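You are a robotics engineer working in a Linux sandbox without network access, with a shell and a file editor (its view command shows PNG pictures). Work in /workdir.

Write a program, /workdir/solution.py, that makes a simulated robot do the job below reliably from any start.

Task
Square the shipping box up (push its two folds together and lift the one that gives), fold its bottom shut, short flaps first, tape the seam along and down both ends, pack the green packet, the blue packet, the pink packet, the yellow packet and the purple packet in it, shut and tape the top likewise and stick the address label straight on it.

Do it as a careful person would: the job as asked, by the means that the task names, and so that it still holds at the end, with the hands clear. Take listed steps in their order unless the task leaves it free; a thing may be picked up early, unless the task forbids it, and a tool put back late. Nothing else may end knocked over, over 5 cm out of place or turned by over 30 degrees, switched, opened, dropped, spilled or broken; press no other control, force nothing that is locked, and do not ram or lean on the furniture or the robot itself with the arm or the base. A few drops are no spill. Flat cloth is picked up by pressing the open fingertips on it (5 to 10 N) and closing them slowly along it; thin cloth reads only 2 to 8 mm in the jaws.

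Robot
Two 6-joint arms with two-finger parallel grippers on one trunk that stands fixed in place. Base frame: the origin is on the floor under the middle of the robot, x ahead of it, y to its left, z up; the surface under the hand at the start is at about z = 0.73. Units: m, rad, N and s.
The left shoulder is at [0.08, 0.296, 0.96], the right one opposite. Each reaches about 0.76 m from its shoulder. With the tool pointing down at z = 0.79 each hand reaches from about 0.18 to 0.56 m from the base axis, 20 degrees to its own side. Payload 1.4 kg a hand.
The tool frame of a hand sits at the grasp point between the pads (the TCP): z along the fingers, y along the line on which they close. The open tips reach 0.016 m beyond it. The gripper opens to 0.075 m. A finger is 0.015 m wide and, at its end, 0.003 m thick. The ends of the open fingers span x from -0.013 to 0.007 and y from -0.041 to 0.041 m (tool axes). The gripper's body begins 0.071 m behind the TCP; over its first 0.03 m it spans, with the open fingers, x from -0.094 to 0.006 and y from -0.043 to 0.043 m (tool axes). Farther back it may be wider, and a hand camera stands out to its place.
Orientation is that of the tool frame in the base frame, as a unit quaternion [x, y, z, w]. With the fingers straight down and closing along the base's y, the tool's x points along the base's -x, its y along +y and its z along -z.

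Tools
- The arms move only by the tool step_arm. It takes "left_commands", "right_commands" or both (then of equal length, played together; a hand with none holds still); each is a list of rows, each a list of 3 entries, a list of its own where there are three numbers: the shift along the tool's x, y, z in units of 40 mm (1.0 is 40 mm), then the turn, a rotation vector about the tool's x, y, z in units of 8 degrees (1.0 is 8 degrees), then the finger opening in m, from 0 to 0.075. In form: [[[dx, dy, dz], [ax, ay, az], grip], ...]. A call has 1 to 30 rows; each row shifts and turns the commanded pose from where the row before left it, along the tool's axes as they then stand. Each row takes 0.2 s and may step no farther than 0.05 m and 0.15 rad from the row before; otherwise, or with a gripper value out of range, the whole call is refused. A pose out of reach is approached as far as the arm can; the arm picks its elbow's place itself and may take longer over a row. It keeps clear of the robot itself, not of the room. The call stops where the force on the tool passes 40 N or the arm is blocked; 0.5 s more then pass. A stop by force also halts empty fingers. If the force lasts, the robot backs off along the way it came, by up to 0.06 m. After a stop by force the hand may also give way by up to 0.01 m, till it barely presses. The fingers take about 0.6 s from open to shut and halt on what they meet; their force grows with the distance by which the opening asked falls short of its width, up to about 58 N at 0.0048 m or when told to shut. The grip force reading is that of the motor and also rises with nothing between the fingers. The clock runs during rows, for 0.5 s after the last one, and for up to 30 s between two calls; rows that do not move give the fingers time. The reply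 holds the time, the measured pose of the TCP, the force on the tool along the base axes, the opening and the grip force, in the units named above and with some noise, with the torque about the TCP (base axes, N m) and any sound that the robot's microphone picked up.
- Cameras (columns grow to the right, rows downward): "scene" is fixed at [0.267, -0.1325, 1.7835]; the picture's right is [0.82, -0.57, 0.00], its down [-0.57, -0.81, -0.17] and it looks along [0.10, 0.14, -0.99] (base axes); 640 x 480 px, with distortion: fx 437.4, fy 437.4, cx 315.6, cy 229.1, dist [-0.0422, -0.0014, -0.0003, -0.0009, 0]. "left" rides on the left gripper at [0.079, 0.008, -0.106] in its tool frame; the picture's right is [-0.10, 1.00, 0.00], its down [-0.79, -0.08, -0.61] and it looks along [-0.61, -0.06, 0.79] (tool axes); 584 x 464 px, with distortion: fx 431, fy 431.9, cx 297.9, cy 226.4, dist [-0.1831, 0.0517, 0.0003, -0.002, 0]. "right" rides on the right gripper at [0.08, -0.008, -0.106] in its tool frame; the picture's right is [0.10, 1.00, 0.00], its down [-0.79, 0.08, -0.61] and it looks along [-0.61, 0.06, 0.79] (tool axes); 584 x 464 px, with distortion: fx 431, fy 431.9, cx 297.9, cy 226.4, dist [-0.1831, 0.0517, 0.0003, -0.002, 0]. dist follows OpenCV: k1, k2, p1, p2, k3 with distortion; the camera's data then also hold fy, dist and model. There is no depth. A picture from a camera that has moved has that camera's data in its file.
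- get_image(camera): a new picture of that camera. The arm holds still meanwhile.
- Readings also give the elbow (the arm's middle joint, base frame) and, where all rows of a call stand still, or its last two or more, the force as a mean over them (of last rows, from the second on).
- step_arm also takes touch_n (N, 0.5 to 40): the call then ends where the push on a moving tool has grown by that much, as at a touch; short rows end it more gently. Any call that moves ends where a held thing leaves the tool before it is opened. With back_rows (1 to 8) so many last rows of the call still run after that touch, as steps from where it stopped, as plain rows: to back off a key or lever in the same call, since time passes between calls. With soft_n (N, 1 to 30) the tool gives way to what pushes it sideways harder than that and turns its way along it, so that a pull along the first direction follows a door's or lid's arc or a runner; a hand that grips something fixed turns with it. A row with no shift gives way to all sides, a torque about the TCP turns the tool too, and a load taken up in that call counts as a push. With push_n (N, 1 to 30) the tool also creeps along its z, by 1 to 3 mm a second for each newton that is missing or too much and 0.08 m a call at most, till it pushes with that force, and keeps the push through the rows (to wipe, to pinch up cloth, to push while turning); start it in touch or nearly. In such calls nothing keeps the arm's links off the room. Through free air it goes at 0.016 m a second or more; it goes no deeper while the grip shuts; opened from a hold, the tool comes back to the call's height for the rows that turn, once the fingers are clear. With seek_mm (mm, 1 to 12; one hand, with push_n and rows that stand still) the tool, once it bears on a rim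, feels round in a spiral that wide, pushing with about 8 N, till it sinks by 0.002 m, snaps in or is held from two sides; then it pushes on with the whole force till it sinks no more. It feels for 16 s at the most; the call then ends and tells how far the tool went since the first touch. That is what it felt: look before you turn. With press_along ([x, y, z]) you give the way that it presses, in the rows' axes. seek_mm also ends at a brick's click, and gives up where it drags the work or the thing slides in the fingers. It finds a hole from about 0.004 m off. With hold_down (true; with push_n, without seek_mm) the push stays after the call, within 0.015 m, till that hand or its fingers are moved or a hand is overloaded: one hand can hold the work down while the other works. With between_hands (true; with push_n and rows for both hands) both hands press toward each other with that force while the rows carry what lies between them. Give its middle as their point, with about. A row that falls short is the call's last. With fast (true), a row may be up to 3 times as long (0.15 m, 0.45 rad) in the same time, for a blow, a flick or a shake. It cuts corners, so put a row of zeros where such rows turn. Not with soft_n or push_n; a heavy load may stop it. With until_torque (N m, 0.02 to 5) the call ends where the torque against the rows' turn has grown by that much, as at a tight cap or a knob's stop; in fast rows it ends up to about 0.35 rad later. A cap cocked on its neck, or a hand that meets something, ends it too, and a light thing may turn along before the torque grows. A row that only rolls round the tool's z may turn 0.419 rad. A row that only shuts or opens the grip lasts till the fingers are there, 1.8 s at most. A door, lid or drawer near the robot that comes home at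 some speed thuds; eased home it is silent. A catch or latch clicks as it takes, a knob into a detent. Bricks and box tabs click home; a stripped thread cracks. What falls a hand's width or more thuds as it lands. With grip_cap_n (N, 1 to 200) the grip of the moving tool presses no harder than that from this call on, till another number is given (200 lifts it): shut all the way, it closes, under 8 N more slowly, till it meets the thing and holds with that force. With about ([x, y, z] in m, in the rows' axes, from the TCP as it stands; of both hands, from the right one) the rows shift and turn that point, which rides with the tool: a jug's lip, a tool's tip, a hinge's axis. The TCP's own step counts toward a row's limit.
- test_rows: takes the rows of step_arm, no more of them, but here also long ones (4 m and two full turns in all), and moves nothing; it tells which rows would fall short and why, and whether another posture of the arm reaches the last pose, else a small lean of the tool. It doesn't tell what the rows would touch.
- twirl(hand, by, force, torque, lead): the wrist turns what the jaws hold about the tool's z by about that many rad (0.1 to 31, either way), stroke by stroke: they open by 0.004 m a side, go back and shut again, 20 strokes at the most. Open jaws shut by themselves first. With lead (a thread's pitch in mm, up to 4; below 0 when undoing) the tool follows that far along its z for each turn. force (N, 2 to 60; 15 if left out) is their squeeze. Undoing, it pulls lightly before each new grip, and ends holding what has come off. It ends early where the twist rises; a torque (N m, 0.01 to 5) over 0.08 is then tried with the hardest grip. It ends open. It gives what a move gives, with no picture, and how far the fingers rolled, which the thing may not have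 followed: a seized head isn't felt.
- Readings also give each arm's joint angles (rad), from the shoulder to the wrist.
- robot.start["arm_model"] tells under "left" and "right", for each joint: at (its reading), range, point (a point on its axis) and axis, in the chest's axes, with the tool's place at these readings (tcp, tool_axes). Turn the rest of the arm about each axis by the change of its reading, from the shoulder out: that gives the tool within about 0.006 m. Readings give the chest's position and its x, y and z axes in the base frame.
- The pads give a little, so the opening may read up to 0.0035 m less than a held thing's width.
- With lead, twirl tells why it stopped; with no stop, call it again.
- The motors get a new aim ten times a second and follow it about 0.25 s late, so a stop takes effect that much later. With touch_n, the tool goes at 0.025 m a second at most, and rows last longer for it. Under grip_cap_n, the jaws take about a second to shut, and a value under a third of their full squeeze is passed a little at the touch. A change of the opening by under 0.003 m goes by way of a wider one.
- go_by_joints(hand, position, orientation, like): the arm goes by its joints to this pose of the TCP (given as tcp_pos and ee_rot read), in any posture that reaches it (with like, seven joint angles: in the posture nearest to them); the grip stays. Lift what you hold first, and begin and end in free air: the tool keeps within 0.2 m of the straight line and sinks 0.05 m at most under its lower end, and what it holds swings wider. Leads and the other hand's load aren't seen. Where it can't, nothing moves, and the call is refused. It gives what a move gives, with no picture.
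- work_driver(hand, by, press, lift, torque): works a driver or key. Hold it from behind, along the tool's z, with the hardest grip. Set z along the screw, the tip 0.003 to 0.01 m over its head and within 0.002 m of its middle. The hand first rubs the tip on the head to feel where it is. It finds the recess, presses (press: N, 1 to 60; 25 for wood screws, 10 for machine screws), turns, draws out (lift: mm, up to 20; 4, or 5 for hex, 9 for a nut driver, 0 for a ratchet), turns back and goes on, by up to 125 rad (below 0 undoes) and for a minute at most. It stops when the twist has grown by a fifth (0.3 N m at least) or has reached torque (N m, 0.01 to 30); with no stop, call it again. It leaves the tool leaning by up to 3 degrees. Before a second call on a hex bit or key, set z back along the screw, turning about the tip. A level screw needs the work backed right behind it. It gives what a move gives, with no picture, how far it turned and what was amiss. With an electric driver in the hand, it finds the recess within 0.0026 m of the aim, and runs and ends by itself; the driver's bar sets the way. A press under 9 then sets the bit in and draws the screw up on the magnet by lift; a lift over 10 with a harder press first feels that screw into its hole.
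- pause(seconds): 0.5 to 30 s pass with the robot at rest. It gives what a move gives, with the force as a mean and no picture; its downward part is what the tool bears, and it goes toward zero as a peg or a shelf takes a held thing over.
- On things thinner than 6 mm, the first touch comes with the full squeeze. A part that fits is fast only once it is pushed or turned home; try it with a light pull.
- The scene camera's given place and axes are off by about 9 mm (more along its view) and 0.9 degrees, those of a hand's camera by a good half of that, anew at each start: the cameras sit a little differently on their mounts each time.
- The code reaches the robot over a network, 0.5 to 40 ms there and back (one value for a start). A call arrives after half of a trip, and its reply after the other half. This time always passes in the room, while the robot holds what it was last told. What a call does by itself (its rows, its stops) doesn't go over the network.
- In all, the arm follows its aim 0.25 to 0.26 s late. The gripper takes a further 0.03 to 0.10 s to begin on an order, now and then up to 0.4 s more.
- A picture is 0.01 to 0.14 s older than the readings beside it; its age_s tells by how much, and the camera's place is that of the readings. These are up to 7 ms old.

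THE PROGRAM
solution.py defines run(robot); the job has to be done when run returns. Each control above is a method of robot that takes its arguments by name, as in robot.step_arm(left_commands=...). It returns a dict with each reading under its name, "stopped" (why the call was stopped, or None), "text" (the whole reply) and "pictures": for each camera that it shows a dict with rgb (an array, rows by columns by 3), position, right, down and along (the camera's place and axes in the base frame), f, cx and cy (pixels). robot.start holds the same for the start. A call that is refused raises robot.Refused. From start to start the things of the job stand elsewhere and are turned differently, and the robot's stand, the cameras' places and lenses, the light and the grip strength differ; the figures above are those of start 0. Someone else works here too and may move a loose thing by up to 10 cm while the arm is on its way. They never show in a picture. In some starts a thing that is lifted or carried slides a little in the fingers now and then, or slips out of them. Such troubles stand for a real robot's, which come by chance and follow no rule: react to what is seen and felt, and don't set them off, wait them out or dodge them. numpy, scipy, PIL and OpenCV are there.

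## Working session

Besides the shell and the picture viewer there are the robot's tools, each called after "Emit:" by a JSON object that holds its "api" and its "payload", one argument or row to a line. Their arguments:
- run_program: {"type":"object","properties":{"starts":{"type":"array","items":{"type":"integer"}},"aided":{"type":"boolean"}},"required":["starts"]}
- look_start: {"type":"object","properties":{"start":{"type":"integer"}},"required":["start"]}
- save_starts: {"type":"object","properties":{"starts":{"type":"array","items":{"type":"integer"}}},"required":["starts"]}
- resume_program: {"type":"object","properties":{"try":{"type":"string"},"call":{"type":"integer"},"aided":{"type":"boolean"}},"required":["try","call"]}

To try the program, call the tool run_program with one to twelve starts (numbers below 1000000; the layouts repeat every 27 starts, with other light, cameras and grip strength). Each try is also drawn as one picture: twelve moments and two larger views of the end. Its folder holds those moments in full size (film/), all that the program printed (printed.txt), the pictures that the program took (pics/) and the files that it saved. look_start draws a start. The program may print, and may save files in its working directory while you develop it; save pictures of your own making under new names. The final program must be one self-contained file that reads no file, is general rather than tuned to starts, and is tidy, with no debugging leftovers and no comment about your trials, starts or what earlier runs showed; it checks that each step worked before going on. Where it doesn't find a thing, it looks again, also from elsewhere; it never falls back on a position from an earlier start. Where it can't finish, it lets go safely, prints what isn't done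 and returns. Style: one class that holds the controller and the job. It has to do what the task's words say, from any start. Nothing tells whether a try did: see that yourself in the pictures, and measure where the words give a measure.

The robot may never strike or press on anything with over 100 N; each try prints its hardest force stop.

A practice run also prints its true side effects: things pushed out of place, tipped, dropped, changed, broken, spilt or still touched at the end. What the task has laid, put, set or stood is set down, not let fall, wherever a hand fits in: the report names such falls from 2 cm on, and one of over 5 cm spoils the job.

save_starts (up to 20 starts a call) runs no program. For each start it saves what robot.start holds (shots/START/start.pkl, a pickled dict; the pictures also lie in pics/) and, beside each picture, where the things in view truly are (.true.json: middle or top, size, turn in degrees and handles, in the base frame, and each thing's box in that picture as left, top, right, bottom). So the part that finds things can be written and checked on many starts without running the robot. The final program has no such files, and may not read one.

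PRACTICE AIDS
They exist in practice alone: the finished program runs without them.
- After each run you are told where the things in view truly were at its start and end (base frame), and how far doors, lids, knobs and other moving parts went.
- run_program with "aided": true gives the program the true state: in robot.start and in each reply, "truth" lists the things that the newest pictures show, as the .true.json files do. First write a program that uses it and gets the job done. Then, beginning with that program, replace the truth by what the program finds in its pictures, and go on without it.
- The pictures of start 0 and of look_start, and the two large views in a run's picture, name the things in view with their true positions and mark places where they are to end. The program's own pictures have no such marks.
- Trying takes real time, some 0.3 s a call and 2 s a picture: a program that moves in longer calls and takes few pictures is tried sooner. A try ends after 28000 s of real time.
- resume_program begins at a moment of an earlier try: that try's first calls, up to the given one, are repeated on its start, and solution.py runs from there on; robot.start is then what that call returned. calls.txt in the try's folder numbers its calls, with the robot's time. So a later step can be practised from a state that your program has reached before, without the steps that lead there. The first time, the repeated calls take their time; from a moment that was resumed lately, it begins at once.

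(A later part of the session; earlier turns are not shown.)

Emit:
{"api": "run_program", "payload": {
  "starts": [142,154,156,158,163,171,172,173,182,186,176,178],
  "aided": true
}}

```text
start 142: the program ran to its end; ended at 1294 s after 527 calls; force stops 0; side effects: none; picture: runs/064_start142/film.png
truly, at the start (base frame, m): green packet middle [0.548, 0.239, 0.746], turned -90.0 degrees; shipping box inside top [0.24, 0.185, 0.818], turned -83.0 degrees; blue packet middle [0.507, 0.136, 0.745], turned 25.0 degrees; pink packet middle [0.536, 0.002, 0.742], turned -68.0 degrees; yellow packet middle [0.542, -0.089, 0.744], turned 175.0 degrees; purple packet middle [0.22, -0.175, 0.742], turned -158.0 degrees; address label middle [0.372, -0.186, 0.805], turned -72.0 degrees; shipping box back wall middle [0.305, 0.022, 0.742], turned to 178.0 degrees (shut 90.0, open 0.0); shipping box back bottom flap middle [0.212, 0.01, 0.742], turned to 0.0 degrees (shut 90.0, open 0.0); shipping box back top flap middle [0.398, 0.033, 0.742], turned to 0.0 degrees (shut 90.0, open 0.0); label feeder middle [0.397, -0.178, 0.767], turned -72.0 degrees; shipping box left wall middle [0.28, 0.225, 0.739], turned to 2.0 degrees (shut 90.0, open 0.0); shipping box left top flap middle [0.369, 0.236, 0.739], turned to 0.0 degrees (shut 90.0, open 0.0); shipping box front top flap middle [0.378, 0.202, 0.732], turned to 0.0 degrees (shut 90.0, open 0.0); shipping box left bottom flap middle [0.191, 0.214, 0.739], turned to 0.0 degrees (shut 90.0, open 0.0); shipping box front bottom flap middle [0.191, 0.179, 0.732], turned to 0.0 degrees (shut 90.0, open 0.0)
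truly, at the end (base frame, m): shipping box middle [0.376, 0.194, 0.782], turned 35.0 degrees; address label middle [0.401, 0.15, 0.835], turned -55.0 degrees; shipping box front top flap middle [0.401, 0.158, 0.833], turned to 90.2 degrees (shut 90.0, open 0.0); label feeder middle [0.397, -0.177, 0.767], turned -72.0 degrees; shipping box right top flap middle [0.491, 0.168, 0.829], turned to 89.9 degrees (shut 90.0, open 0.0); red tape gun middle [0.497, 0.426, 0.759], turned 11.0 degrees; shipping box left top flap middle [0.362, 0.078, 0.829], turned to 90.6 degrees (shut 90.0, open 0.0); red rag middle [0.405, -0.638, 0.747]; shipping box back top flap middle [0.452, 0.088, 0.833], turned to 90.1 degrees (shut 90.0, open 0.0); shipping box right wall middle [0.527, 0.192, 0.782], turned to 89.4 degrees (shut 90.0, open 0.0)
truly, parts that move: shipping box back wall turns from 90 (shut) to 0 (open) degrees: 178 at the start, 45 to 178 on the way, 90.6 at the end; shipping box back bottom flap turns from 90 (shut) to 0 (open) degrees: 0 at the start, -1.5 to 90.3 on the way, 90 at the end; shipping box back top flap turns from 90 (shut) to 0 (open) degrees: 0 at the start, -0.1 to 90.3 on the way, 90.1 at the end; shipping box left wall turns from 90 (shut) to 0 (open) degrees: 2 at the start, 2 to 135 on the way, 89.4 at the end; shipping box left top flap turns from 90 (shut) to 0 (open) degrees: 0 at the start, 0 to 149.9 on the way, 90.6 at the end; shipping box front top flap turns from 90 (shut) to 0 (open) degrees: 0 at the start, -0.2 to 90.3 on the way, 90.2 at the end; shipping box left bottom flap turns from 90 (shut) to 0 (open) degrees: 0 at the start, 0 to 150.4 on the way, 89.8 at the end; shipping box front bottom flap turns from 90 (shut) to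 0 (open) degrees: 0 at the start, -1.5 to 90.3 on the way, 90 at the end
squaring the box: the right arm can't get there
The box is packed, taped and labelled.

start 154: the program ran to its end; ended at 1423 s after 557 calls; force stops 0; side effects: none; picture: runs/064_start154/film.png
truly, at the start (base frame, m): shipping box middle [0.413, 0.243, 0.732], turned -82.0 degrees; green packet middle [0.695, 0.371, 0.746], turned -80.0 degrees; shipping box inside top [0.368, 0.237, 0.818], turned -82.0 degrees; blue packet middle [0.69, 0.16, 0.745], turned -1.0 degrees; pink packet middle [0.636, 0.059, 0.742], turned -27.0 degrees; yellow packet middle [0.664, -0.052, 0.744], turned -24.0 degrees; purple packet middle [0.412, -0.116, 0.742], turned 56.0 degrees; address label middle [0.518, -0.101, 0.805], turned -88.0 degrees; shipping box left bottom flap middle [0.319, 0.265, 0.739], turned to 0.0 degrees (shut 90.0, open 0.0); shipping box front bottom flap middle [0.32, 0.23, 0.732], turned to 0.0 degrees (shut 90.0, open 0.0); shipping box left wall middle [0.408, 0.278, 0.739], turned to 2.0 degrees (shut 90.0, open 0.0); red rag middle [0.555, -0.538, 0.747]; shipping box back bottom flap middle [0.344, 0.062, 0.742], turned to 0.0 degrees (shut 90.0, open 0.0); shipping box left top flap middle [0.497, 0.291, 0.739], turned to 0.0 degrees (shut 90.0, open 0.0); shipping box front top flap middle [0.505, 0.256, 0.732], turned to 0.0 degrees (shut 90.0, open 0.0); shipping box back wall middle [0.437, 0.075, 0.742], turned to 178.0 degrees (shut 90.0, open 0.0)
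truly, at the end (base frame, m): shipping box middle [0.367, 0.193, 0.782], turned 36.0 degrees; address label middle [0.399, 0.154, 0.835], turned -53.0 degrees; shipping box front top flap middle [0.393, 0.158, 0.833], turned to 90.2 degrees (shut 90.0, open 0.0); tub's lid middle [0.09, 0.748, 1.048], turned 90.0 degrees; small tub middle [0.09, 0.748, 1.0], turned 90.0 degrees; shipping box right top flap middle [0.485, 0.168, 0.828], turned to 92.1 degrees (shut 90.0, open 0.0); shipping box left top flap middle [0.355, 0.079, 0.829], turned to 90.7 degrees (shut 90.0, open 0.0); shipping box back top flap middle [0.447, 0.09, 0.833], turned to 90.1 degrees (shut 90.0, open 0.0); shipping box right wall middle [0.519, 0.195, 0.782], turned to 88.3 degrees (shut 90.0, open 0.0)
truly, parts that move: shipping box left bottom flap turns from 90 (shut) to 0 (open) degrees: 0 at the start, 0 to 153.2 on the way, 89.8 at the end; shipping box front bottom flap turns from 90 (shut) to 0 (open) degrees: 0 at the start, -0.1 to 90.4 on the way, 90 at the end; shipping box left wall turns from 90 (shut) to 0 (open) degrees: 2 at the start, 2 to 135 on the way, 88.3 at the end; shipping box back bottom flap turns from 90 (shut) to 0 (open) degrees: 0 at the start, 0 to 90.3 on the way, 90 at the end; shipping box left top flap turns from 90 (shut) to 0 (open) degrees: 0 at the start, 0 to 149.7 on the way, 90.7 at the end; shipping box front top flap turns from 90 (shut) to 0 (open) degrees: 0 at the start, -1.2 to 90.3 on the way, 90.2 at the end; shipping box back wall turns from 90 (shut) to 0 (open) degrees: 178 at the start, 45 to 178 on the way, 91.7 at the end; shipping box back top flap turns from 90 (shut) to 0 (open) degrees: 0 at the start, -0.9 to 90.3 on the way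, 90.1 at the end
packing the green packet: a pose is out of reach
packing the yellow packet: a pose is out of the left arm's reach
packing the yellow packet: a pose is out of the left arm's reach
The box is packed, taped and labelled.

start 156: the program ran to its end; ended at 1658 s after 588 calls; force stops 0; side effects: parcel front top is still touched; tape gun is still touched; parcel back top is still touched; picture: runs/064_start156/film.png
truly, at the start (base frame, m): shipping box middle [0.371, 0.285, 0.732], turned -90.0 degrees; green packet middle [0.58, 0.377, 0.746], turned -16.0 degrees; shipping box inside top [0.326, 0.285, 0.818], turned -90.0 degrees; blue packet middle [0.568, 0.235, 0.745], turned 173.0 degrees; pink packet middle [0.6, 0.14, 0.742], turned -133.0 degrees; yellow packet middle [0.485, -0.073, 0.744], turned 112.0 degrees; purple packet middle [0.245, -0.098, 0.742], turned 101.0 degrees; address label middle [0.339, -0.076, 0.805], turned -89.0 degrees; shipping box left bottom flap middle [0.28, 0.32, 0.739], turned to 0.0 degrees (shut 90.0, open 0.0); shipping box left wall middle [0.37, 0.32, 0.739], turned to 2.0 degrees (shut 90.0, open 0.0); shipping box front bottom flap middle [0.277, 0.285, 0.732], turned to 0.0 degrees (shut 90.0, open 0.0); red rag middle [0.455, -0.538, 0.747]; shipping box left top flap middle [0.46, 0.321, 0.739], turned to 0.0 degrees (shut 90.0, open 0.0); shipping box front top flap middle [0.464, 0.286, 0.732], turned to 0.0 degrees (shut 90.0, open 0.0); shipping box back bottom flap middle [0.277, 0.115, 0.742], turned to 0.0 degrees (shut 90.0, open 0.0); shipping box back wall middle [0.371, 0.115, 0.742], turned to 178.0 degrees (shut 90.0, open 0.0)
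truly, at the end (base frame, m): shipping box middle [0.398, 0.211, 0.782], turned 33.0 degrees; address label middle [0.339, -0.076, 0.805], turned -89.0 degrees; shipping box front top flap middle [0.422, 0.175, 0.833], turned to 90.3 degrees (shut 90.0, open 0.0); shipping box back top flap middle [0.473, 0.103, 0.841], turned to 79.6 degrees (shut 90.0, open 0.0); red tape gun middle [0.508, 0.586, 0.953], turned -44.0 degrees; shipping box right top flap middle [0.514, 0.182, 0.829], turned to 90.3 degrees (shut 90.0, open 0.0); shipping box left top flap middle [0.381, 0.097, 0.829], turned to 90.5 degrees (shut 90.0, open 0.0); shipping box left wall middle [0.346, 0.072, 0.782], turned to 88.6 degrees (shut 90.0, open 0.0); label feeder middle [0.365, -0.076, 0.767], turned -89.0 degrees; parcel leaflet middle [0.768, 0.111, 0.863], turned -93.0 degrees
truly, parts that move: shipping box left bottom flap turns from 90 (shut) to 0 (open) degrees: 0 at the start, 0 to 153.5 on the way, 89.7 at the end; shipping box left wall turns from 90 (shut) to 0 (open) degrees: 2 at the start, 2 to 135 on the way, 88.6 at the end; shipping box front bottom flap turns from 90 (shut) to 0 (open) degrees: 0 at the start, -1.5 to 90.3 on the way, 90 at the end; shipping box left top flap turns from 90 (shut) to 0 (open) degrees: 0 at the start, 0 to 147 on the way, 90.5 at the end; shipping box front top flap turns from 90 (shut) to 0 (open) degrees: 0 at the start, -0.2 to 90.3 on the way, 90.3 at the end; shipping box back bottom flap turns from 90 (shut) to 0 (open) degrees: 0 at the start, -1.2 to 90.3 on the way, 90 at the end; shipping box back wall turns from 90 (shut) to 0 (open) degrees: 178 at the start, 45 to 178 on the way, 91.4 at the end; shipping box back top flap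 turns from 90 (shut) to 0 (open) degrees: 0 at the start, -0.3 to 90.3 on the way, 79.6 at the end
squaring the box: stopped in row 3 (right hand): the arm was blocked; the commanded pose is now the measured one
sealing the bottom: the seam is out of the gun's reach
packing the purple packet: no free way for the right arm
sealing the top: no free way for the left arm
sealing the top: no free way for the left arm
sealing the top: no free way for the left arm
sealing the top: no free way for the left arm
sealing the top: the roller didn't get onto the box
sealing the top: the roller didn't get onto the box

start 158: the program ran to its end; ended at 1268 s after 481 calls; force stops 0; side effects: none; picture: runs/064_start158/film.png
truly, at the start (base frame, m): shipping box middle [0.378, 0.262, 0.732], turned -83.0 degrees; green packet middle [0.573, 0.345, 0.746], turned -95.0 degrees; shipping box inside top [0.334, 0.257, 0.818], turned -83.0 degrees; blue packet middle [0.613, 0.163, 0.745], turned -99.0 degrees; pink packet middle [0.611, 0.054, 0.742], turned -127.0 degrees; yellow packet middle [0.56, -0.042, 0.744], turned 11.0 degrees; purple packet middle [0.256, -0.107, 0.742], turned 31.0 degrees; address label middle [0.43, -0.15, 0.805], turned -90.0 degrees; red rag middle [0.455, -0.588, 0.747]; shipping box left bottom flap middle [0.284, 0.286, 0.739], turned to 0.0 degrees (shut 90.0, open 0.0); shipping box front bottom flap middle [0.285, 0.25, 0.732], turned to 0.0 degrees (shut 90.0, open 0.0); shipping box left wall middle [0.374, 0.297, 0.739], turned to 2.0 degrees (shut 90.0, open 0.0); white rag tray middle [0.585, -0.585, 0.742], turned -90.0 degrees; label feeder middle [0.456, -0.15, 0.767], turned -90.0 degrees; shipping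 box left top flap middle [0.463, 0.309, 0.739], turned to 0.0 degrees (shut 90.0, open 0.0); shipping box back bottom flap middle [0.307, 0.082, 0.742], turned to 0.0 degrees (shut 90.0, open 0.0)
truly, at the end (base frame, m): shipping box middle [0.375, 0.182, 0.782], turned 30.0 degrees; address label middle [0.397, 0.14, 0.835], turned -59.0 degrees; shipping box front top flap middle [0.397, 0.145, 0.833], turned to 90.2 degrees (shut 90.0, open 0.0); red tape gun middle [0.471, 0.467, 0.759], turned -2.0 degrees; shipping box right top flap middle [0.49, 0.147, 0.829], turned to 89.9 degrees (shut 90.0, open 0.0); tub's lid middle [-0.01, 0.698, 1.048], turned 90.0 degrees; shipping box left top flap middle [0.353, 0.07, 0.829], turned to 89.9 degrees (shut 90.0, open 0.0); red rag middle [0.455, -0.588, 0.747]; shipping box back top flap middle [0.446, 0.072, 0.833], turned to 90.1 degrees (shut 90.0, open 0.0); shipping box right wall middle [0.527, 0.17, 0.782], turned to 88.0 degrees (shut 90.0, open 0.0); label feeder middle [0.457, -0.15, 0.767], turned -90.0 degrees
truly, parts that move: shipping box left bottom flap turns from 90 (shut) to 0 (open) degrees: 0 at the start, 0 to 149.3 on the way, 89.7 at the end; shipping box front bottom flap turns from 90 (shut) to 0 (open) degrees: 0 at the start, -1.5 to 90.3 on the way, 90 at the end; shipping box left wall turns from 90 (shut) to 0 (open) degrees: 2 at the start, 2 to 135 on the way, 88 at the end; shipping box left top flap turns from 90 (shut) to 0 (open) degrees: 0 at the start, 0 to 145.8 on the way, 89.9 at the end; shipping box back bottom flap turns from 90 (shut) to 0 (open) degrees: 0 at the start, -1.5 to 90.3 on the way, 90 at the end; shipping box front top flap turns from 90 (shut)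 to 0 (open) degrees: 0 at the start, 0 to 90.3 on the way, 90.2 at the end; shipping box back top flap turns from 90 (shut) to 0 (open) degrees: 0 at the start, -1.3 to 90.3 on the way, 90.1 at the end; shipping box back wall turns from 90 (shut) to 0 (open) degrees: 178 at the start, 45 to 178 on the way, 92 at the end
The box is packed, taped and labelled.

start 163: the program ran to its end; ended at 1227 s after 509 calls; force stops 0; side effects: none; picture: runs/064_start163/film.png
truly, at the start (base frame, m): shipping box middle [0.365, 0.185, 0.732], turned -90.0 degrees; green packet middle [0.57, 0.216, 0.746], turned 122.0 degrees; shipping box inside top [0.32, 0.185, 0.818], turned -90.0 degrees; blue packet middle [0.581, 0.106, 0.745], turned -4.0 degrees; pink packet middle [0.605, 0.025, 0.742], turned -71.0 degrees; yellow packet middle [0.564, -0.117, 0.744], turned 83.0 degrees; purple packet middle [0.222, -0.171, 0.742], turned 108.0 degrees; address label middle [0.43, -0.2, 0.805], turned -90.0 degrees; shipping box left wall middle [0.365, 0.22, 0.739], turned to 2.0 degrees (shut 90.0, open 0.0); shipping box left bottom flap middle [0.275, 0.22, 0.739], turned to 0.0 degrees (shut 90.0, open 0.0); shipping box front bottom flap middle [0.271, 0.185, 0.732], turned to 0.0 degrees (shut 90.0, open 0.0); shipping box left top flap middle [0.455, 0.22, 0.739], turned to 0.0 degrees (shut 90.0, open 0.0); shipping box front top flap middle [0.459, 0.185, 0.732], turned to 0.0 degrees (shut 90.0, open 0.0); red tape gun middle [0.424, 0.409, 0.759], turned 10.0 degrees; red rag middle [0.455, -0.638, 0.747]; shipping box back wall middle [0.365, 0.015, 0.742], turned to 178.0 degrees (shut 90.0, open 0.0)
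truly, at the end (base frame, m): shipping box middle [0.381, 0.161, 0.782], turned 31.0 degrees; address label middle [0.395, 0.114, 0.835], turned -60.0 degrees; red tape gun middle [0.421, 0.41, 0.759], turned 11.0 degrees; shipping box front top flap middle [0.403, 0.124, 0.833], turned to 90.2 degrees (shut 90.0, open 0.0); shipping box right top flap middle [0.491, 0.127, 0.828], turned to 91.1 degrees (shut 90.0, open 0.0); shipping box left top flap middle [0.357, 0.045, 0.829], turned to 90.3 degrees (shut 90.0, open 0.0); label feeder middle [0.456, -0.2, 0.767], turned -90.0 degrees; shipping box back top flap middle [0.445, 0.047, 0.833], turned to 90.1 degrees (shut 90.0, open 0.0); shipping box right wall middle [0.528, 0.148, 0.782], turned to 91.0 degrees (shut 90.0, open 0.0)
truly, parts that move: shipping box left wall turns from 90 (shut) to 0 (open) degrees: 2 at the start, 2 to 135 on the way, 91 at the end; shipping box left bottom flap turns from 90 (shut) to 0 (open) degrees: 0 at the start, 0 to 152.5 on the way, 89.8 at the end; shipping box front bottom flap turns from 90 (shut) to 0 (open) degrees: 0 at the start, -0.7 to 90.4 on the way, 90 at the end; shipping box left top flap turns from 90 (shut) to 0 (open) degrees: 0 at the start, 0 to 149.2 on the way, 90.3 at the end; shipping box front top flap turns from 90 (shut) to 0 (open) degrees: 0 at the start, -0.3 to 90.3 on the way, 90.2 at the end; shipping box back wall turns from 90 (shut) to 0 (open) degrees: 178 at the start, 45 to 178 on the way, 89 at the end; shipping box back top flap turns from 90 (shut) to 0 (open) degrees: 0 at the start, -0.4 to 90.3 on the way, 90.1 at the end; shipping box back bottom flap turns from 90 (shut) to 0 (open) degrees: 0 at the start, 0 to 90.4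 on the way, 90 at the end
sealing the bottom: the tape has a gap
The box is packed, taped and labelled.

start 171: the program ran to its end; ended at 1075 s after 439 calls; force stops 0; side effects: none; picture: runs/064_start171/film.png
truly, at the start (base frame, m): shipping box middle [0.415, 0.185, 0.732], turned -90.0 degrees; green packet middle [0.61, 0.27, 0.746], turned -87.0 degrees; shipping box inside top [0.37, 0.185, 0.818], turned -90.0 degrees; blue packet middle [0.61, 0.15, 0.745], turned -92.0 degrees; pink packet middle [0.654, 0.033, 0.742], turned -7.0 degrees; yellow packet middle [0.651, -0.132, 0.744], turned -78.0 degrees; purple packet middle [0.391, -0.2, 0.742], turned 75.0 degrees; address label middle [0.48, -0.2, 0.805], turned -90.0 degrees; shipping box left bottom flap middle [0.325, 0.22, 0.739], turned to 0.0 degrees (shut 90.0, open 0.0); shipping box front bottom flap middle [0.321, 0.185, 0.732], turned to 0.0 degrees (shut 90.0, open 0.0); shipping box left wall middle [0.415, 0.22, 0.739], turned to 2.0 degrees (shut 90.0, open 0.0); shipping box left top flap middle [0.505, 0.22, 0.739], turned to 0.0 degrees (shut 90.0, open 0.0); shipping box front top flap middle [0.509, 0.185, 0.732], turned to 0.0 degrees (shut 90.0, open 0.0); shipping box back bottom flap middle [0.321, 0.015, 0.742], turned to 0.0 degrees (shut 90.0, open 0.0); shipping box back wall middle [0.415, 0.015, 0.742], turned to 178.0 degrees (shut 90.0, open 0.0); red tape gun middle [0.474, 0.409, 0.759], turned 10.0 degrees
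truly, at the end (base frame, m): shipping box middle [0.378, 0.175, 0.782], turned 33.0 degrees; address label middle [0.398, 0.126, 0.835], turned -57.0 degrees; shipping box front top flap middle [0.401, 0.139, 0.833], turned to 90.2 degrees (shut 90.0, open 0.0); red tape gun middle [0.472, 0.408, 0.759], turned 11.0 degrees; shipping box right top flap middle [0.488, 0.145, 0.829], turned to 90.5 degrees (shut 90.0, open 0.0); shipping box left top flap middle [0.358, 0.057, 0.829], turned to 90.8 degrees (shut 90.0, open 0.0); label feeder middle [0.506, -0.2, 0.767], turned -90.0 degrees; shipping box back top flap middle [0.445, 0.063, 0.833], turned to 90.1 degrees (shut 90.0, open 0.0); shipping box right wall middle [0.525, 0.167, 0.782], turned to 91.5 degrees (shut 90.0, open 0.0)
truly, parts that move: shipping box left bottom flap turns from 90 (shut) to 0 (open) degrees: 0 at the start, 0 to 152.5 on the way, 89.7 at the end; shipping box front bottom flap turns from 90 (shut) to 0 (open) degrees: 0 at the start, -1.5 to 90.3 on the way, 90 at the end; shipping box left wall turns from 90 (shut) to 0 (open) degrees: 2 at the start, 2 to 135 on the way, 91.5 at the end; shipping box left top flap turns from 90 (shut) to 0 (open) degrees: 0 at the start, 0 to 150.3 on the way, 90.8 at the end; shipping box front top flap turns from 90 (shut) to 0 (open) degrees: 0 at the start, -0.2 to 90.3 on the way, 90.2 at the end; shipping box back bottom flap turns from 90 (shut) to 0 (open) degrees: 0 at the start, -1.2 to 90.3 on the way, 90 at the end; shipping box back wall turns from 90 (shut) to 0 (open) degrees: 178 at the start, 45 to 178 on the way, 88.5 at the end; shipping box back top flap turns from 90 (shut) to 0 (open) degrees: 0 at the start, -0.2 to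 90.3 on the way, 90.1 at the end
The box is packed, taped and labelled.

start 172: the program ran to its end; ended at 1567 s after 529 calls; force stops 0; side effects: none; picture: runs/064_start172/film.png
truly, at the start (base frame, m): shipping box middle [0.448, 0.154, 0.732], turned -89.0 degrees; green packet middle [0.727, 0.265, 0.746], turned 171.0 degrees; shipping box inside top [0.403, 0.153, 0.818], turned -89.0 degrees; blue packet middle [0.646, 0.144, 0.745], turned 86.0 degrees; pink packet middle [0.761, -0.199, 0.742], turned 50.0 degrees; yellow packet middle [0.658, -0.013, 0.744], turned -122.0 degrees; purple packet middle [0.479, -0.19, 0.742], turned -159.0 degrees; address label middle [0.579, -0.197, 0.805], turned -87.0 degrees; shipping box left bottom flap middle [0.357, 0.187, 0.739], turned to 0.0 degrees (shut 90.0, open 0.0); shipping box front bottom flap middle [0.354, 0.152, 0.732], turned to 0.0 degrees (shut 90.0, open 0.0); shipping box left wall middle [0.447, 0.189, 0.739], turned to 2.0 degrees (shut 90.0, open 0.0); shipping box back bottom flap middle [0.357, -0.018, 0.742], turned to 0.0 degrees (shut 90.0, open 0.0); shipping box right bottom flap middle [0.362, -0.053, 0.735], turned to -0.0 degrees (shut 90.0, open 0.0); shipping box back wall middle [0.451, -0.016, 0.742], turned to 178.0 degrees (shut 90.0, open 0.0); shipping box left top flap middle [0.537, 0.19, 0.739], turned to 0.0 degrees (shut 90.0, open 0.0); shipping box front top flap middle [0.542, 0.155, 0.732], turned to 0.0 degrees (shut 90.0, open 0.0)
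truly, at the end (base frame, m): shipping box middle [0.318, 0.139, 0.782], turned 81.0 degrees; green packet middle [0.345, 0.138, 0.751], turned 81.0 degrees; shipping box inside top [0.404, 0.126, 0.738], turned 81.0 degrees; blue packet middle [0.461, 0.112, 0.752], turned 80.0 degrees; pink packet middle [0.763, -0.153, 0.742], turned 49.0 degrees; yellow packet middle [0.658, -0.013, 0.744], turned -122.0 degrees; purple packet middle [0.479, -0.19, 0.742], turned -159.0 degrees; address label middle [0.561, -0.197, 0.805], turned -91.0 degrees; shipping box right top flap middle [0.422, 0.243, 0.872], turned to 0.1 degrees (shut 90.0, open 0.0); small tub middle [0.14, 0.648, 1.0], turned 90.0 degrees; shipping box front top flap middle [0.318, 0.139, 0.876], turned to 0.3 degrees (shut 90.0, open 0.0); shipping box right wall middle [0.422, 0.243, 0.783], turned to 91.7 degrees (shut 90.0, open 0.0); shipping box back top flap middle [0.488, 0.107, 0.877], turned to 0.9 degrees (shut 90.0, open 0.0); shipping box right bottom flap middle [0.414, 0.201, 0.736], turned to 89.7 degrees (shut 90.0, open 0.0); red tape gun middle [0.524, 0.446, 0.759], turned 5.0 degrees; shipping box front bottom flap middle [0.361, 0.132, 0.732], turned to 89.9 degrees (shut 90.0, open 0.0)
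truly, parts that move: shipping box left bottom flap turns from 90 (shut) to 0 (open) degrees: 0 at the start, 0 to 149.8 on the way, 89.7 at the end; shipping box front bottom flap turns from 90 (shut) to 0 (open) degrees: 0 at the start, -1.5 to 90.3 on the way, 89.9 at the end; shipping box left wall turns from 90 (shut) to 0 (open) degrees: 2 at the start, 2 to 135 on the way, 91.7 at the end; shipping box back bottom flap turns from 90 (shut) to 0 (open) degrees: 0 at the start, -1.5 to 90.3 on the way, 89.9 at the end; shipping box right bottom flap turns from 90 (shut) to 0 (open) degrees: -0 at the start, -0 to 144.7 on the way, 89.7 at the end; shipping box back wall turns from 90 (shut) to 0 (open) degrees: 178 at the start, 45 to 178 on the way, 88.3 at the end; shipping box left top flap turns from 90 (shut) to 0 (open) degrees: 0 at the start, 0 to 2 on the way, 1.1 at the end; shipping box front top flap turns from 90 (shut) to 0 (open) degrees: 0 at the start, -0.6 to 2 on the way, 0.3 at the end
packing the blue packet: the fingers have missed the blue packet
packing the pink packet: the pink packet is out of reach
packing the pink packet: the pink packet is out of reach
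packing the pink packet: the pink packet is out of reach
packing the pink packet: the pink packet is out of reach
packing the pink packet: the pink packet is out of reach
packing the pink packet: the pink packet is out of reach
packing the pink packet: the pink packet is out of reach
Not done: packing the pink packet, packing the yellow packet, packing the purple packet, sealing the top, laying the tape gun down, sticking the label

start 173: the program ran to its end; ended at 1429 s after 545 calls; force stops 0; side effects: none; picture: runs/064_start173/film.png
truly, at the start (base frame, m): shipping box middle [0.415, 0.185, 0.732], turned -90.0 degrees; green packet middle [0.61, 0.27, 0.746], turned -87.0 degrees; shipping box inside top [0.37, 0.185, 0.818], turned -90.0 degrees; blue packet middle [0.605, 0.171, 0.745], turned 12.0 degrees; pink packet middle [0.659, 0.053, 0.742], turned 68.0 degrees; yellow packet middle [0.38, -0.23, 0.744], turned 103.0 degrees; purple packet middle [0.277, -0.244, 0.742], turned -110.0 degrees; address label middle [0.48, -0.2, 0.805], turned -90.0 degrees; shipping box left bottom flap middle [0.325, 0.22, 0.739], turned to 0.0 degrees (shut 90.0, open 0.0); shipping box left wall middle [0.415, 0.22, 0.739], turned to 2.0 degrees (shut 90.0, open 0.0); shipping box front bottom flap middle [0.321, 0.185, 0.732], turned to 0.0 degrees (shut 90.0, open 0.0); shipping box left top flap middle [0.505, 0.22, 0.739], turned to 0.0 degrees (shut 90.0, open 0.0); red tape gun middle [0.474, 0.409, 0.759], turned 10.0 degrees; shipping box front top flap middle [0.509, 0.185, 0.732], turned to 0.0 degrees (shut 90.0, open 0.0); red rag middle [0.505, -0.638, 0.747]; shipping box back bottom flap middle [0.321, 0.015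, 0.742], turned to 0.0 degrees (shut 90.0, open 0.0)
truly, at the end (base frame, m): shipping box middle [0.38, 0.155, 0.782], turned 33.0 degrees; address label middle [0.402, 0.112, 0.835], turned -56.0 degrees; red tape gun middle [0.472, 0.41, 0.759], turned 10.0 degrees; shipping box front top flap middle [0.404, 0.119, 0.833], turned to 90.2 degrees (shut 90.0, open 0.0); shipping box right top flap middle [0.495, 0.126, 0.829], turned to 90.2 degrees (shut 90.0, open 0.0); label feeder middle [0.506, -0.2, 0.767], turned -90.0 degrees; shipping box left top flap middle [0.363, 0.041, 0.829], turned to 90.8 degrees (shut 90.0, open 0.0)
truly, parts that move: shipping box left bottom flap turns from 90 (shut) to 0 (open) degrees: 0 at the start, 0 to 155.4 on the way, 89.8 at the end; shipping box left wall turns from 90 (shut) to 0 (open) degrees: 2 at the start, 2 to 135 on the way, 88.8 at the end; shipping box front bottom flap turns from 90 (shut) to 0 (open) degrees: 0 at the start, -0.5 to 90.4 on the way, 90 at the end; shipping box left top flap turns from 90 (shut) to 0 (open) degrees: 0 at the start, 0 to 149.9 on the way, 90.8 at the end; shipping box front top flap turns from 90 (shut) to 0 (open) degrees: 0 at the start, 0 to 90.3 on the way, 90.2 at the end; shipping box back bottom flap turns from 90 (shut) to 0 (open) degrees: 0 at the start, 0 to 90.4 on the way, 90 at the end; shipping box back wall turns from 90 (shut) to 0 (open) degrees: 178 at the start, 45 to 178 on the way, 91.2 at the end; shipping box back top flap turns from 90 (shut) to 0 (open) degrees: 0 at the start, -0.9 to 90.3 on the way, 90.1 at the end
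squaring the box: the box doesn't stay square
squaring the box: the box doesn't stay square
The box is packed, taped and labelled.

start 182: the program ran to its end; ended at 1548 s after 586 calls; force stops 0; side effects: parcel front top is still touched; picture: runs/064_start182/film.png
truly, at the start (base frame, m): shipping box middle [0.465, 0.235, 0.732], turned -90.0 degrees; green packet middle [0.691, 0.31, 0.746], turned -61.0 degrees; shipping box inside top [0.42, 0.235, 0.818], turned -90.0 degrees; blue packet middle [0.679, 0.186, 0.745], turned -24.0 degrees; pink packet middle [0.657, 0.088, 0.742], turned -86.0 degrees; yellow packet middle [0.694, -0.023, 0.744], turned -129.0 degrees; purple packet middle [0.368, -0.111, 0.742], turned -108.0 degrees; address label middle [0.53, -0.15, 0.805], turned -90.0 degrees; shipping box left bottom flap middle [0.375, 0.27, 0.739], turned to 0.0 degrees (shut 90.0, open 0.0); shipping box front bottom flap middle [0.371, 0.235, 0.732], turned to 0.0 degrees (shut 90.0, open 0.0); shipping box back bottom flap middle [0.371, 0.065, 0.742], turned to 0.0 degrees (shut 90.0, open 0.0); shipping box left wall middle [0.465, 0.27, 0.739], turned to 2.0 degrees (shut 90.0, open 0.0); red rag middle [0.555, -0.588, 0.747]; shipping box right bottom flap middle [0.375, 0.03, 0.735], turned to -0.0 degrees (shut 90.0, open 0.0); shipping box back wall middle [0.465, 0.065, 0.742], turned to 178.0 degrees (shut 90.0, open 0.0); shipping box right wall middle [0.465, 0.03, 0.735], turned to 2.0 degrees (shut 90.0, open 0.0)
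truly, at the end (base frame, m): shipping box middle [0.188, 0.143, 0.758], turned 90.0 degrees; green packet middle [0.222, 0.143, 0.737], turned 90.0 degrees; shipping box inside top [0.284, 0.143, 0.739], turned 90.0 degrees; blue packet middle [0.319, 0.134, 0.762], turned -95.0 degrees; pink packet middle [0.269, 0.14, 0.742], turned 90.0 degrees; yellow packet middle [0.611, 0.117, 0.744], turned -126.0 degrees; purple packet middle [0.368, -0.111, 0.742], turned -108.0 degrees; address label middle [0.53, -0.15, 0.805], turned -90.0 degrees; shipping box right top flap middle [0.247, 0.263, 0.868], turned to -0.2 degrees (shut 90.0, open 0.0); shipping box back top flap middle [0.328, 0.138, 0.896], turned to 1.4 degrees (shut 90.0, open 0.0); shipping box right wall middle [0.272, 0.262, 0.782], turned to 91.8 degrees (shut 90.0, open 0.0); small tub middle [0.09, 0.698, 1.0], turned 90.0 degrees; shipping box front top flap middle [0.164, 0.143, 0.848], turned to 1.9 degrees (shut 90.0, open 0.0); shipping box right bottom flap middle [0.283, 0.219, 0.736], turned to 89.7 degrees (shut 90.0, open 0.0); shipping box back wall middle [0.355, 0.138, 0.806], turned to 88.2 degrees (shut 90.0, open 0.0); red tape gun middle [0.521, 0.456, 0.759], turned 10.0 degrees
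truly, parts that move: shipping box left bottom flap turns from 90 (shut) to 0 (open) degrees: 0 at the start, 0 to 149.2 on the way, 89.7 at the end; shipping box front bottom flap turns from 90 (shut) to 0 (open) degrees: 0 at the start, -0.5 to 90.3 on the way, 89.3 at the end; shipping box back bottom flap turns from 90 (shut) to 0 (open) degrees: 0 at the start, 0 to 90.3 on the way, 88.8 at the end; shipping box left wall turns from 90 (shut) to 0 (open) degrees: 2 at the start, 2 to 135 on the way, 91.8 at the end; shipping box right bottom flap turns from 90 (shut) to 0 (open) degrees: -0 at the start, -0 to 150.3 on the way, 89.7 at the end; shipping box back wall turns from 90 (shut) to 0 (open) degrees: 178 at the start, 45 to 178 on the way, 88.2 at the end; shipping box right wall turns from 90 (shut) to 0 (open) degrees: 2 at the start, 2 to 135 on the way, 91.8 at the end; shipping box left top flap turns from 90 (shut) to 0 (open) degrees: 0 at the start, -1.4 to 2.1 on the way, -1.1 at the end
sealing the bottom: not where it was: purple
packing the yellow packet: not where it was: box
packing the yellow packet: the box isn't in sight
packing the yellow packet: the box isn't in sight
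packing the yellow packet: the box isn't in sight
packing the yellow packet: the box isn't in sight
packing the yellow packet: the box isn't in sight
packing the yellow packet: the box isn't in sight
Not done: packing the yellow packet, packing the purple packet, sealing the top, laying the tape gun down, sticking the label

start 186: the program ran to its end; ended at 1672 s after 635 calls; force stops 0; side effects: none; picture: runs/064_start186/film.png
truly, at the start (base frame, m): shipping box middle [0.421, 0.274, 0.732], turned -79.0 degrees; green packet middle [0.663, 0.337, 0.746], turned -76.0 degrees; shipping box inside top [0.377, 0.265, 0.818], turned -79.0 degrees; blue packet middle [0.651, 0.215, 0.745], turned -156.0 degrees; pink packet middle [0.697, -0.019, 0.742], turned 49.0 degrees; yellow packet middle [0.677, 0.115, 0.744], turned 107.0 degrees; purple packet middle [0.387, -0.095, 0.742], turned 50.0 degrees; address label middle [0.523, -0.092, 0.805], turned -91.0 degrees; shipping box left bottom flap middle [0.326, 0.291, 0.739], turned to 0.0 degrees (shut 90.0, open 0.0); shipping box front bottom flap middle [0.329, 0.256, 0.732], turned to 0.0 degrees (shut 90.0, open 0.0); shipping box left wall middle [0.414, 0.308, 0.739], turned to 2.0 degrees (shut 90.0, open 0.0); shipping box left top flap middle [0.503, 0.325, 0.739], turned to 0.0 degrees (shut 90.0, open 0.0); shipping box front top flap middle [0.513, 0.291, 0.732], turned to 0.0 degrees (shut 90.0, open 0.0); shipping box back bottom flap middle [0.361, 0.089, 0.742], turned to 0.0 degrees (shut 90.0, open 0.0); red rag middle [0.555, -0.538, 0.747]; shipping box back wall middle [0.453, 0.107, 0.742], turned to 178.0 degrees (shut 90.0, open 0.0)
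truly, at the end (base frame, m): shipping box middle [0.26, 0.145, 0.782], turned 71.0 degrees; green packet middle [0.288, 0.141, 0.751], turned 71.0 degrees; shipping box inside top [0.342, 0.117, 0.738], turned 71.0 degrees; blue packet middle [0.401, 0.108, 0.751], turned 72.0 degrees; pink packet middle [0.333, 0.117, 0.747], turned 70.0 degrees; yellow packet middle [0.299, 0.135, 0.781], turned -17.0 degrees; purple packet middle [0.507, 0.049, 0.742], turned 51.0 degrees; address label middle [0.523, -0.092, 0.805], turned -91.0 degrees; shipping box front top flap middle [0.26, 0.144, 0.876], turned to 1.2 degrees (shut 90.0, open 0.0); shipping box right top flap middle [0.381, 0.235, 0.873], turned to 1.2 degrees (shut 90.0, open 0.0); shipping box left top flap middle [0.304, 0.005, 0.873], turned to 1.1 degrees (shut 90.0, open 0.0); shipping box back top flap middle [0.426, 0.095, 0.877], turned to 0.3 degrees (shut 90.0, open 0.0); shipping box right wall middle [0.382, 0.235, 0.783], turned to 87.8 degrees (shut 90.0, open 0.0); shipping box front bottom flap middle [0.301, 0.131, 0.732], turned to 89.8 degrees (shut 90.0, open 0.0); shipping box left wall middle [0.304, 0.004, 0.783], turned to 87.8 degrees (shut 90.0, open 0.0); shipping box back wall middle [0.426, 0.095, 0.783], turned to 92.2 degrees (shut 90.0, open 0.0)
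truly, parts that move: shipping box left bottom flap turns from 90 (shut) to 0 (open) degrees: 0 at the start, 0 to 150.1 on the way, 89.7 at the end; shipping box front bottom flap turns from 90 (shut) to 0 (open) degrees: 0 at the start, -0.5 to 90.3 on the way, 89.8 at the end; shipping box left wall turns from 90 (shut) to 0 (open) degrees: 2 at the start, 2 to 135 on the way, 87.8 at the end; shipping box left top flap turns from 90 (shut) to 0 (open) degrees: 0 at the start, 0 to 1.2 on the way, 1.1 at the end; shipping box front top flap turns from 90 (shut) to 0 (open) degrees: 0 at the start, -2.4 to 1.3 on the way, 1.2 at the end; shipping box back bottom flap turns from 90 (shut) to 0 (open) degrees: 0 at the start, 0 to 90.3 on the way, 89.8 at the end; shipping box back wall turns from 90 (shut) to 0 (open) degrees: 178 at the start, 45 to 178 on the way, 92.2 at the end; shipping box back top flap turns from 90 (shut) to 0 (open) degrees: 0 at the start, 0 to 0.6 on the way, 0.3 at the end
turning the box over: not where it was: box
turning the box over: not where it was: box
turning the box over: not where it was: box
packing the purple packet: no free way for the right arm
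packing the purple packet: the purple packet is out of reach
packing the purple packet: the purple packet is out of reach

start 176: the program ran to its end; ended at 1151 s after 467 calls; force stops 0; side effects: none; picture: runs/064_start176/film.png
truly, at the start (base frame, m): green packet middle [0.623, 0.263, 0.746], turned -87.0 degrees; shipping box inside top [0.311, 0.17, 0.818], turned -72.0 degrees; blue packet middle [0.589, 0.13, 0.745], turned -75.0 degrees; pink packet middle [0.64, -0.029, 0.742], turned 82.0 degrees; yellow packet middle [0.651, -0.133, 0.744], turned 69.0 degrees; purple packet middle [0.366, -0.186, 0.742], turned -109.0 degrees; address label middle [0.49, -0.169, 0.805], turned -102.0 degrees; shipping box left wall middle [0.343, 0.217, 0.739], turned to 2.0 degrees (shut 90.0, open 0.0); shipping box left top flap middle [0.428, 0.244, 0.739], turned to 0.0 degrees (shut 90.0, open 0.0); shipping box left bottom flap middle [0.257, 0.189, 0.739], turned to 0.0 degrees (shut 90.0, open 0.0); shipping box front top flap middle [0.443, 0.212, 0.732], turned to 0.0 degrees (shut 90.0, open 0.0); shipping box front bottom flap middle [0.264, 0.154, 0.732], turned to 0.0 degrees (shut 90.0, open 0.0); red tape gun middle [0.466, 0.446, 0.759], turned 12.0 degrees; shipping box back wall middle [0.406, 0.022, 0.742], turned to 178.0 degrees (shut 90.0, open 0.0); shipping box back top flap middle [0.495, 0.051, 0.742], turned to 0.0 degrees (shut 90.0, open 0.0); shipping box back bottom flap middle [0.317, -0.007, 0.742], turned to 0.0 degrees (shut 90.0, open 0.0)
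truly, at the end (base frame, m): shipping box middle [0.349, 0.18, 0.782], turned 34.0 degrees; address label middle [0.37, 0.132, 0.835], turned -55.0 degrees; shipping box front top flap middle [0.373, 0.144, 0.833], turned to 90.3 degrees (shut 90.0, open 0.0); red tape gun middle [0.465, 0.441, 0.759], turned 12.0 degrees; shipping box right top flap middle [0.466, 0.152, 0.828], turned to 92.2 degrees (shut 90.0, open 0.0); shipping box left top flap middle [0.334, 0.067, 0.829], turned to 90.6 degrees (shut 90.0, open 0.0); shipping box right wall middle [0.501, 0.177, 0.782], turned to 87.8 degrees (shut 90.0, open 0.0)
truly, parts that move: shipping box left wall turns from 90 (shut) to 0 (open) degrees: 2 at the start, 2 to 135 on the way, 87.8 at the end; shipping box left top flap turns from 90 (shut) to 0 (open) degrees: 0 at the start, 0 to 149.6 on the way, 90.6 at the end; shipping box left bottom flap turns from 90 (shut) to 0 (open) degrees: 0 at the start, 0 to 150.9 on the way, 89.7 at the end; shipping box front top flap turns from 90 (shut) to 0 (open) degrees: 0 at the start, -0.5 to 90.3 on the way, 90.3 at the end; shipping box front bottom flap turns from 90 (shut) to 0 (open) degrees: 0 at the start, -1.5 to 90.3 on the way, 90 at the end; shipping box back wall turns from 90 (shut) to 0 (open) degrees: 178 at the start, 45 to 178 on the way, 92.2 at the end; shipping box back top flap turns from 90 (shut) to 0 (open) degrees: 0 at the start, -1.3 to 90.3 on the way, 90.1 at the end; shipping box back bottom flap turns from 90 (shut) to 0 (open) degrees: 0 at the start, -1.4 to 90.3 on the way, 90 at the end
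sealing the top: not where it was: box
The box is packed, taped and labelled.

start 178: the program ran to its end; ended at 1241 s after 499 calls; force stops 0; side effects: none; picture: runs/064_start178/film.png
truly, at the start (base frame, m): shipping box middle [0.415, 0.235, 0.732], turned -90.0 degrees; green packet middle [0.61, 0.32, 0.746], turned -87.0 degrees; shipping box inside top [0.37, 0.235, 0.818], turned -90.0 degrees; blue packet middle [0.61, 0.2, 0.745], turned -92.0 degrees; pink packet middle [0.633, 0.083, 0.742], turned -59.0 degrees; yellow packet middle [0.649, -0.114, 0.744], turned -131.0 degrees; purple packet middle [0.293, -0.139, 0.742], turned 33.0 degrees; address label middle [0.48, -0.15, 0.805], turned -90.0 degrees; shipping box left bottom flap middle [0.325, 0.27, 0.739], turned to 0.0 degrees (shut 90.0, open 0.0); shipping box front bottom flap middle [0.321, 0.235, 0.732], turned to 0.0 degrees (shut 90.0, open 0.0); shipping box left wall middle [0.415, 0.27, 0.739], turned to 2.0 degrees (shut 90.0, open 0.0); shipping box back bottom flap middle [0.321, 0.065, 0.742], turned to 0.0 degrees (shut 90.0, open 0.0); shipping box back wall middle [0.415, 0.065, 0.742], turned to 178.0 degrees (shut 90.0, open 0.0); shipping box left top flap middle [0.505, 0.27, 0.739], turned to 0.0 degrees (shut 90.0, open 0.0); shipping box front top flap middle [0.509, 0.235, 0.732], turned to 0.0 degrees (shut 90.0, open 0.0); shipping box right bottom flap middle [0.325, 0.03, 0.735], turned to -0.0 degrees (shut 90.0, open 0.0)
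truly, at the end (base frame, m): shipping box middle [0.361, 0.176, 0.782], turned 34.0 degrees; address label middle [0.383, 0.131, 0.835], turned -55.0 degrees; shipping box front top flap middle [0.385, 0.14, 0.833], turned to 90.2 degrees (shut 90.0, open 0.0); red tape gun middle [0.473, 0.458, 0.759], turned 10.0 degrees; shipping box right top flap middle [0.478, 0.149, 0.829], turned to 90.3 degrees (shut 90.0, open 0.0); shipping box left top flap middle [0.346, 0.063, 0.828], turned to 91.3 degrees (shut 90.0, open 0.0); red rag middle [0.505, -0.588, 0.747]; shipping box right wall middle [0.513, 0.174, 0.782], turned to 87.7 degrees (shut 90.0, open 0.0); shipping box back top flap middle [0.439, 0.071, 0.833], turned to 90.1 degrees (shut 90.0, open 0.0)
truly, parts that move: shipping box left bottom flap turns from 90 (shut) to 0 (open) degrees: 0 at the start, 0 to 151 on the way, 89.7 at the end; shipping box front bottom flap turns from 90 (shut) to 0 (open) degrees: 0 at the start, -0.1 to 90.3 on the way, 90 at the end; shipping box left wall turns from 90 (shut) to 0 (open) degrees: 2 at the start, 2 to 135 on the way, 87.7 at the end; shipping box back bottom flap turns from 90 (shut) to 0 (open) degrees: 0 at the start, 0 to 90.3 on the way, 90 at the end; shipping box back wall turns from 90 (shut) to 0 (open) degrees: 178 at the start, 45 to 178 on the way, 92.3 at the end; shipping box left top flap turns from 90 (shut) to 0 (open) degrees: 0 at the start, 0 to 150.5 on the way, 91.3 at the end; shipping box front top flap turns from 90 (shut) to 0 (open) degrees: 0 at the start, 0 to 90.3 on the way, 90.2 at the end; shipping box right bottom flap turns from 90 (shut) to 0 (open) degrees: -0 at the start, -0 to 149.1 on the way, 89.7 at the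 end
sealing the bottom: the tape has a gap
The box is packed, taped and labelled.
```

```bash
cd /workdir; grep -E "SETBACK|STEP|APPROACH|DRAG|SPOT|RECOVER|take_stock.* T |^#[0-9]+ +T box" runs/064_start182/log.txt | sed -n '/STEP 8/,/RECOVER/p' | cut -c1-200 | head -60; echo; grep -E "SETBACK|STEP|APPROACH|DRAG|SPOT" runs/064_start186/log.txt | sed -n '/STEP 4/,$p' | cut -c1-170 | head -90
```

```text
#332 STEP 8 packing the yellow packet t=890 cpu=291
#333       T box [0.372 0.08  0.782] d[ 1.  1. -0.] rot[ 0.  0. -0.] skew 92 0 1 0 0 gr[ 3. 60. 16.] 0/0 bl[ -8. -59.  14.] 0/3 pi[-3.  1. 10.] 0/3
#333 APPROACH drag yellow right 0.97 [  0.01  -0.   103.09  22.4   38.6   34.06]
#338       T box [0.372 0.08  0.782] d[1. 1. 0.] rot[-0. -0. -0.] skew 92 0 1 0 0
#339       T box [0.372 0.08  0.782] d[0. 1. 0.] rot[-0.  0. -0.] skew 92 0 1 0 0
#342       T box [0.372 0.08  0.782] d[ 1.  1. -0.] rot[ 0.  0. -0.] skew 92 0 1 0 0 gr[ 3. 60. 16.] 0/0 bl[ -8. -59.  14.] 0/3 pi[-3.  1. 10.] 0/3
#342 DRAGGED True yellow [ 0.691 -0.07 ] [0.618 0.065]
#342 APPROACH grasp yellow left 0.82 [-18.36  -2.7   11.19]
#347       T box [0.372 0.08  0.782] d[0. 1. 0.] rot[-0.  0. -0.] skew 92 0 1 0 0
#348       T box [0.372 0.08  0.782] d[0. 1. 0.] rot[-0.  0. -0.] skew 92 0 1 0 0
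#349       T box [0.372 0.08  0.782] d[0. 1. 0.] rot[-0.  0. -0.] skew 92 0 1 0 0 yellow in hand [ -5. -17.  16.] yaw -136 tilt 0
#351 SETBACK not where it was: box confirm < aim_anew < fetch < pack
#351 RECOVER True False

#183 STEP 4 turning the box over t=449 cpu=107
#184 SPOT roll_box 0.89 [  0.39   0.16 107.  ] room 1.50 {'left': 1.0, 'right': 0.89} 2.3s
#184 APPROACH carry_box box left 1.00 [-92.01  11.37  34.52] right 0.89 [-12.3   27.82  28.09]
#209 SPOT roll_box 0.84 [  0.375   0.2   118.801] room 1.24 {'left': 1.0, 'right': 0.84} 12.1s
#209 APPROACH carry_box box left 1.00 [-110.    -15.37   29.42] right 0.84 [-88.68   3.59 -40.82]
#212 SETBACK not where it was: box confirm < aim_anew < approach < approach < carry_box < roll_box < turn_over
#228 SPOT roll_box 1.00 [  0.369   0.215 107.631] room 1.06 {'left': 1.0, 'right': 1.0} 14.8s
#228 APPROACH carry_box box left 1.00 [-93.92   2.39  13.12] right 1.00 [-54.11   6.49 -41.99]
#231 SETBACK not where it was: box confirm < aim_anew < approach < approach < carry_box < roll_box < turn_over
#243 SPOT roll_box 0.94 [  0.379   0.206 117.328] room 1.38 {'left': 1.0, 'right': 0.94} 9.0s
#243 APPROACH carry_box box left 1.00 [-88.23 -12.66  26.64] right 0.94 [-86.52   0.74 -41.9 ]
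#247 SETBACK not where it was: box confirm < aim_anew < approach < approach < carry_box < roll_box < turn_over
#264 SPOT roll_box 1.00 [  0.38   0.11 115.  ] room 1.44 {'right': 1.0, 'left': 1.0} 0.9s
#264 APPROACH carry_box box right 1.00 [ 45.21 -33.27  31.79] left 1.00 [149.67  27.44  25.57]
#271 STEP 5 packing the green packet t=733 cpu=236
#272 SPOT bring_box 0.91 [ 0.366  0.104 71.831] room 1.08 {'right': 1.0, 'left': 0.91} 2.0s
#272 APPROACH steer box left 1.00 [0. 0.]
#283 APPROACH grasp green left 0.76 [-19.55  14.39 -10.81]
#306 STEP 6 packing the blue packet t=828 cpu=273
#308 APPROACH grasp blue left 0.88 [36.    2.03  0.01]
#329 STEP 7 packing the pink packet t=894 cpu=300
#335 APPROACH drag pink left 1.12 [  0.     0.   -84.68 -13.18  48.38  18.41]
#344 DRAGGED True pink [ 0.691 -0.025] [0.577 0.07 ]
#344 APPROACH grasp pink left 0.79 [  2.42  15.74 -11.96]
#372 STEP 8 packing the yellow packet t=993 cpu=339
#373 APPROACH drag yellow left 1.21 [ -0.     0.    82.67 -22.35  31.13  19.92]
#383 DRAGGED True yellow [0.673 0.108] [0.589 0.177]
#383 APPROACH grasp yellow left 0.97 [-5.6  -1.85 -0.04]
#412 STEP 9 packing the purple packet t=1100 cpu=386
#413 APPROACH drag purple left 1.24 [-0.   -0.   35.88  3.27 20.6  19.11]
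#423 DRAGGED True purple [ 0.38  -0.097] [ 0.352 -0.105]
#423 DRAGGED False purple [ 0.352 -0.105] [ 0.352 -0.105]
#423 APPROACH grasp purple right 0.29 [4.09 7.09 2.02]
#423 SETBACK no free way for the right arm find_way < travel < approach < approach < grasp < fetch < pack
#437 DRAGGED False purple [ 0.352 -0.105] [ 0.352 -0.105]
#437 APPROACH steer box left 1.00 [0. 0.]
#448 APPROACH drag purple left 1.25 [  0.     0.     0.   -54.18  20.    20.  ]
#457 DRAGGED True purple [ 0.352 -0.105] [ 0.38  -0.105]
#457 APPROACH drag purple left 1.25 [  0.     0.     0.   -51.72  20.    20.  ]
#466 DRAGGED True purple [ 0.38  -0.105] [ 0.351 -0.102]
#466 APPROACH drag purple left 1.25 [  0.     0.     0.   -54.12  20.    20.  ]
#475 DRAGGED True purple [ 0.351 -0.102] [ 0.38  -0.104]
#475 APPROACH drag purple left 1.22 [  0.     0.   141.66   8.41  20.03  16.82]
#484 DRAGGED True purple [ 0.38  -0.104] [0.468 0.034]
#484 APPROACH steer box left 1.00 [0. 0.]
#503 APPROACH drag purple right 1.10 [ 0.   -0.   35.97 81.17 26.97 29.58]
#512 DRAGGED True purple [0.468 0.034] [0.496 0.049]
#512 DRAGGED False purple [0.496 0.049] [0.496 0.049]
#512 APPROACH steer box left 1.00 [0. 0.]
#522 APPROACH drag purple left 1.25 [ -0.    -0.   -37.3   13.15  19.76  19.76]
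#531 DRAGGED True purple [0.496 0.049] [0.484 0.022]
#531 APPROACH drag purple left 1.24 [  0.     0.    36.81 -88.98  20.04  19.75]
#540 DRAGGED True purple [0.484 0.022] [0.502 0.045]
#540 DRAGGED False purple [0.502 0.045] [0.502 0.045]
#540 APPROACH steer box left 1.00 [0. 0.]
#559 DRAGGED False purple [0.502 0.045] [0.502 0.045]
#559 APPROACH steer box left 1.00 [0. 0.]
#570 DRAGGED False purple [0.502 0.045] [0.502 0.045]
#570 APPROACH steer box left 1.00 [0. 0.]
#584 SETBACK the purple packet is out of reach draw_past_box < choose_pick < pack
#599 DRAGGED False purple [0.502 0.045] [0.502 0.045]
#599 APPROACH steer box left 1.00 [0. 0.]
#610 DRAGGED False purple [0.502 0.045] [0.502 0.045]
#610 APPROACH steer box left 1.00 [0. 0.]
#624 SETBACK the purple packet is out of reach draw_past_box < choose_pick < pack
#634 DRAGGED False purple [0.502 0.045] [0.502 0.045]
#634 APPROACH steer box left 1.00 [0. 0.]
```

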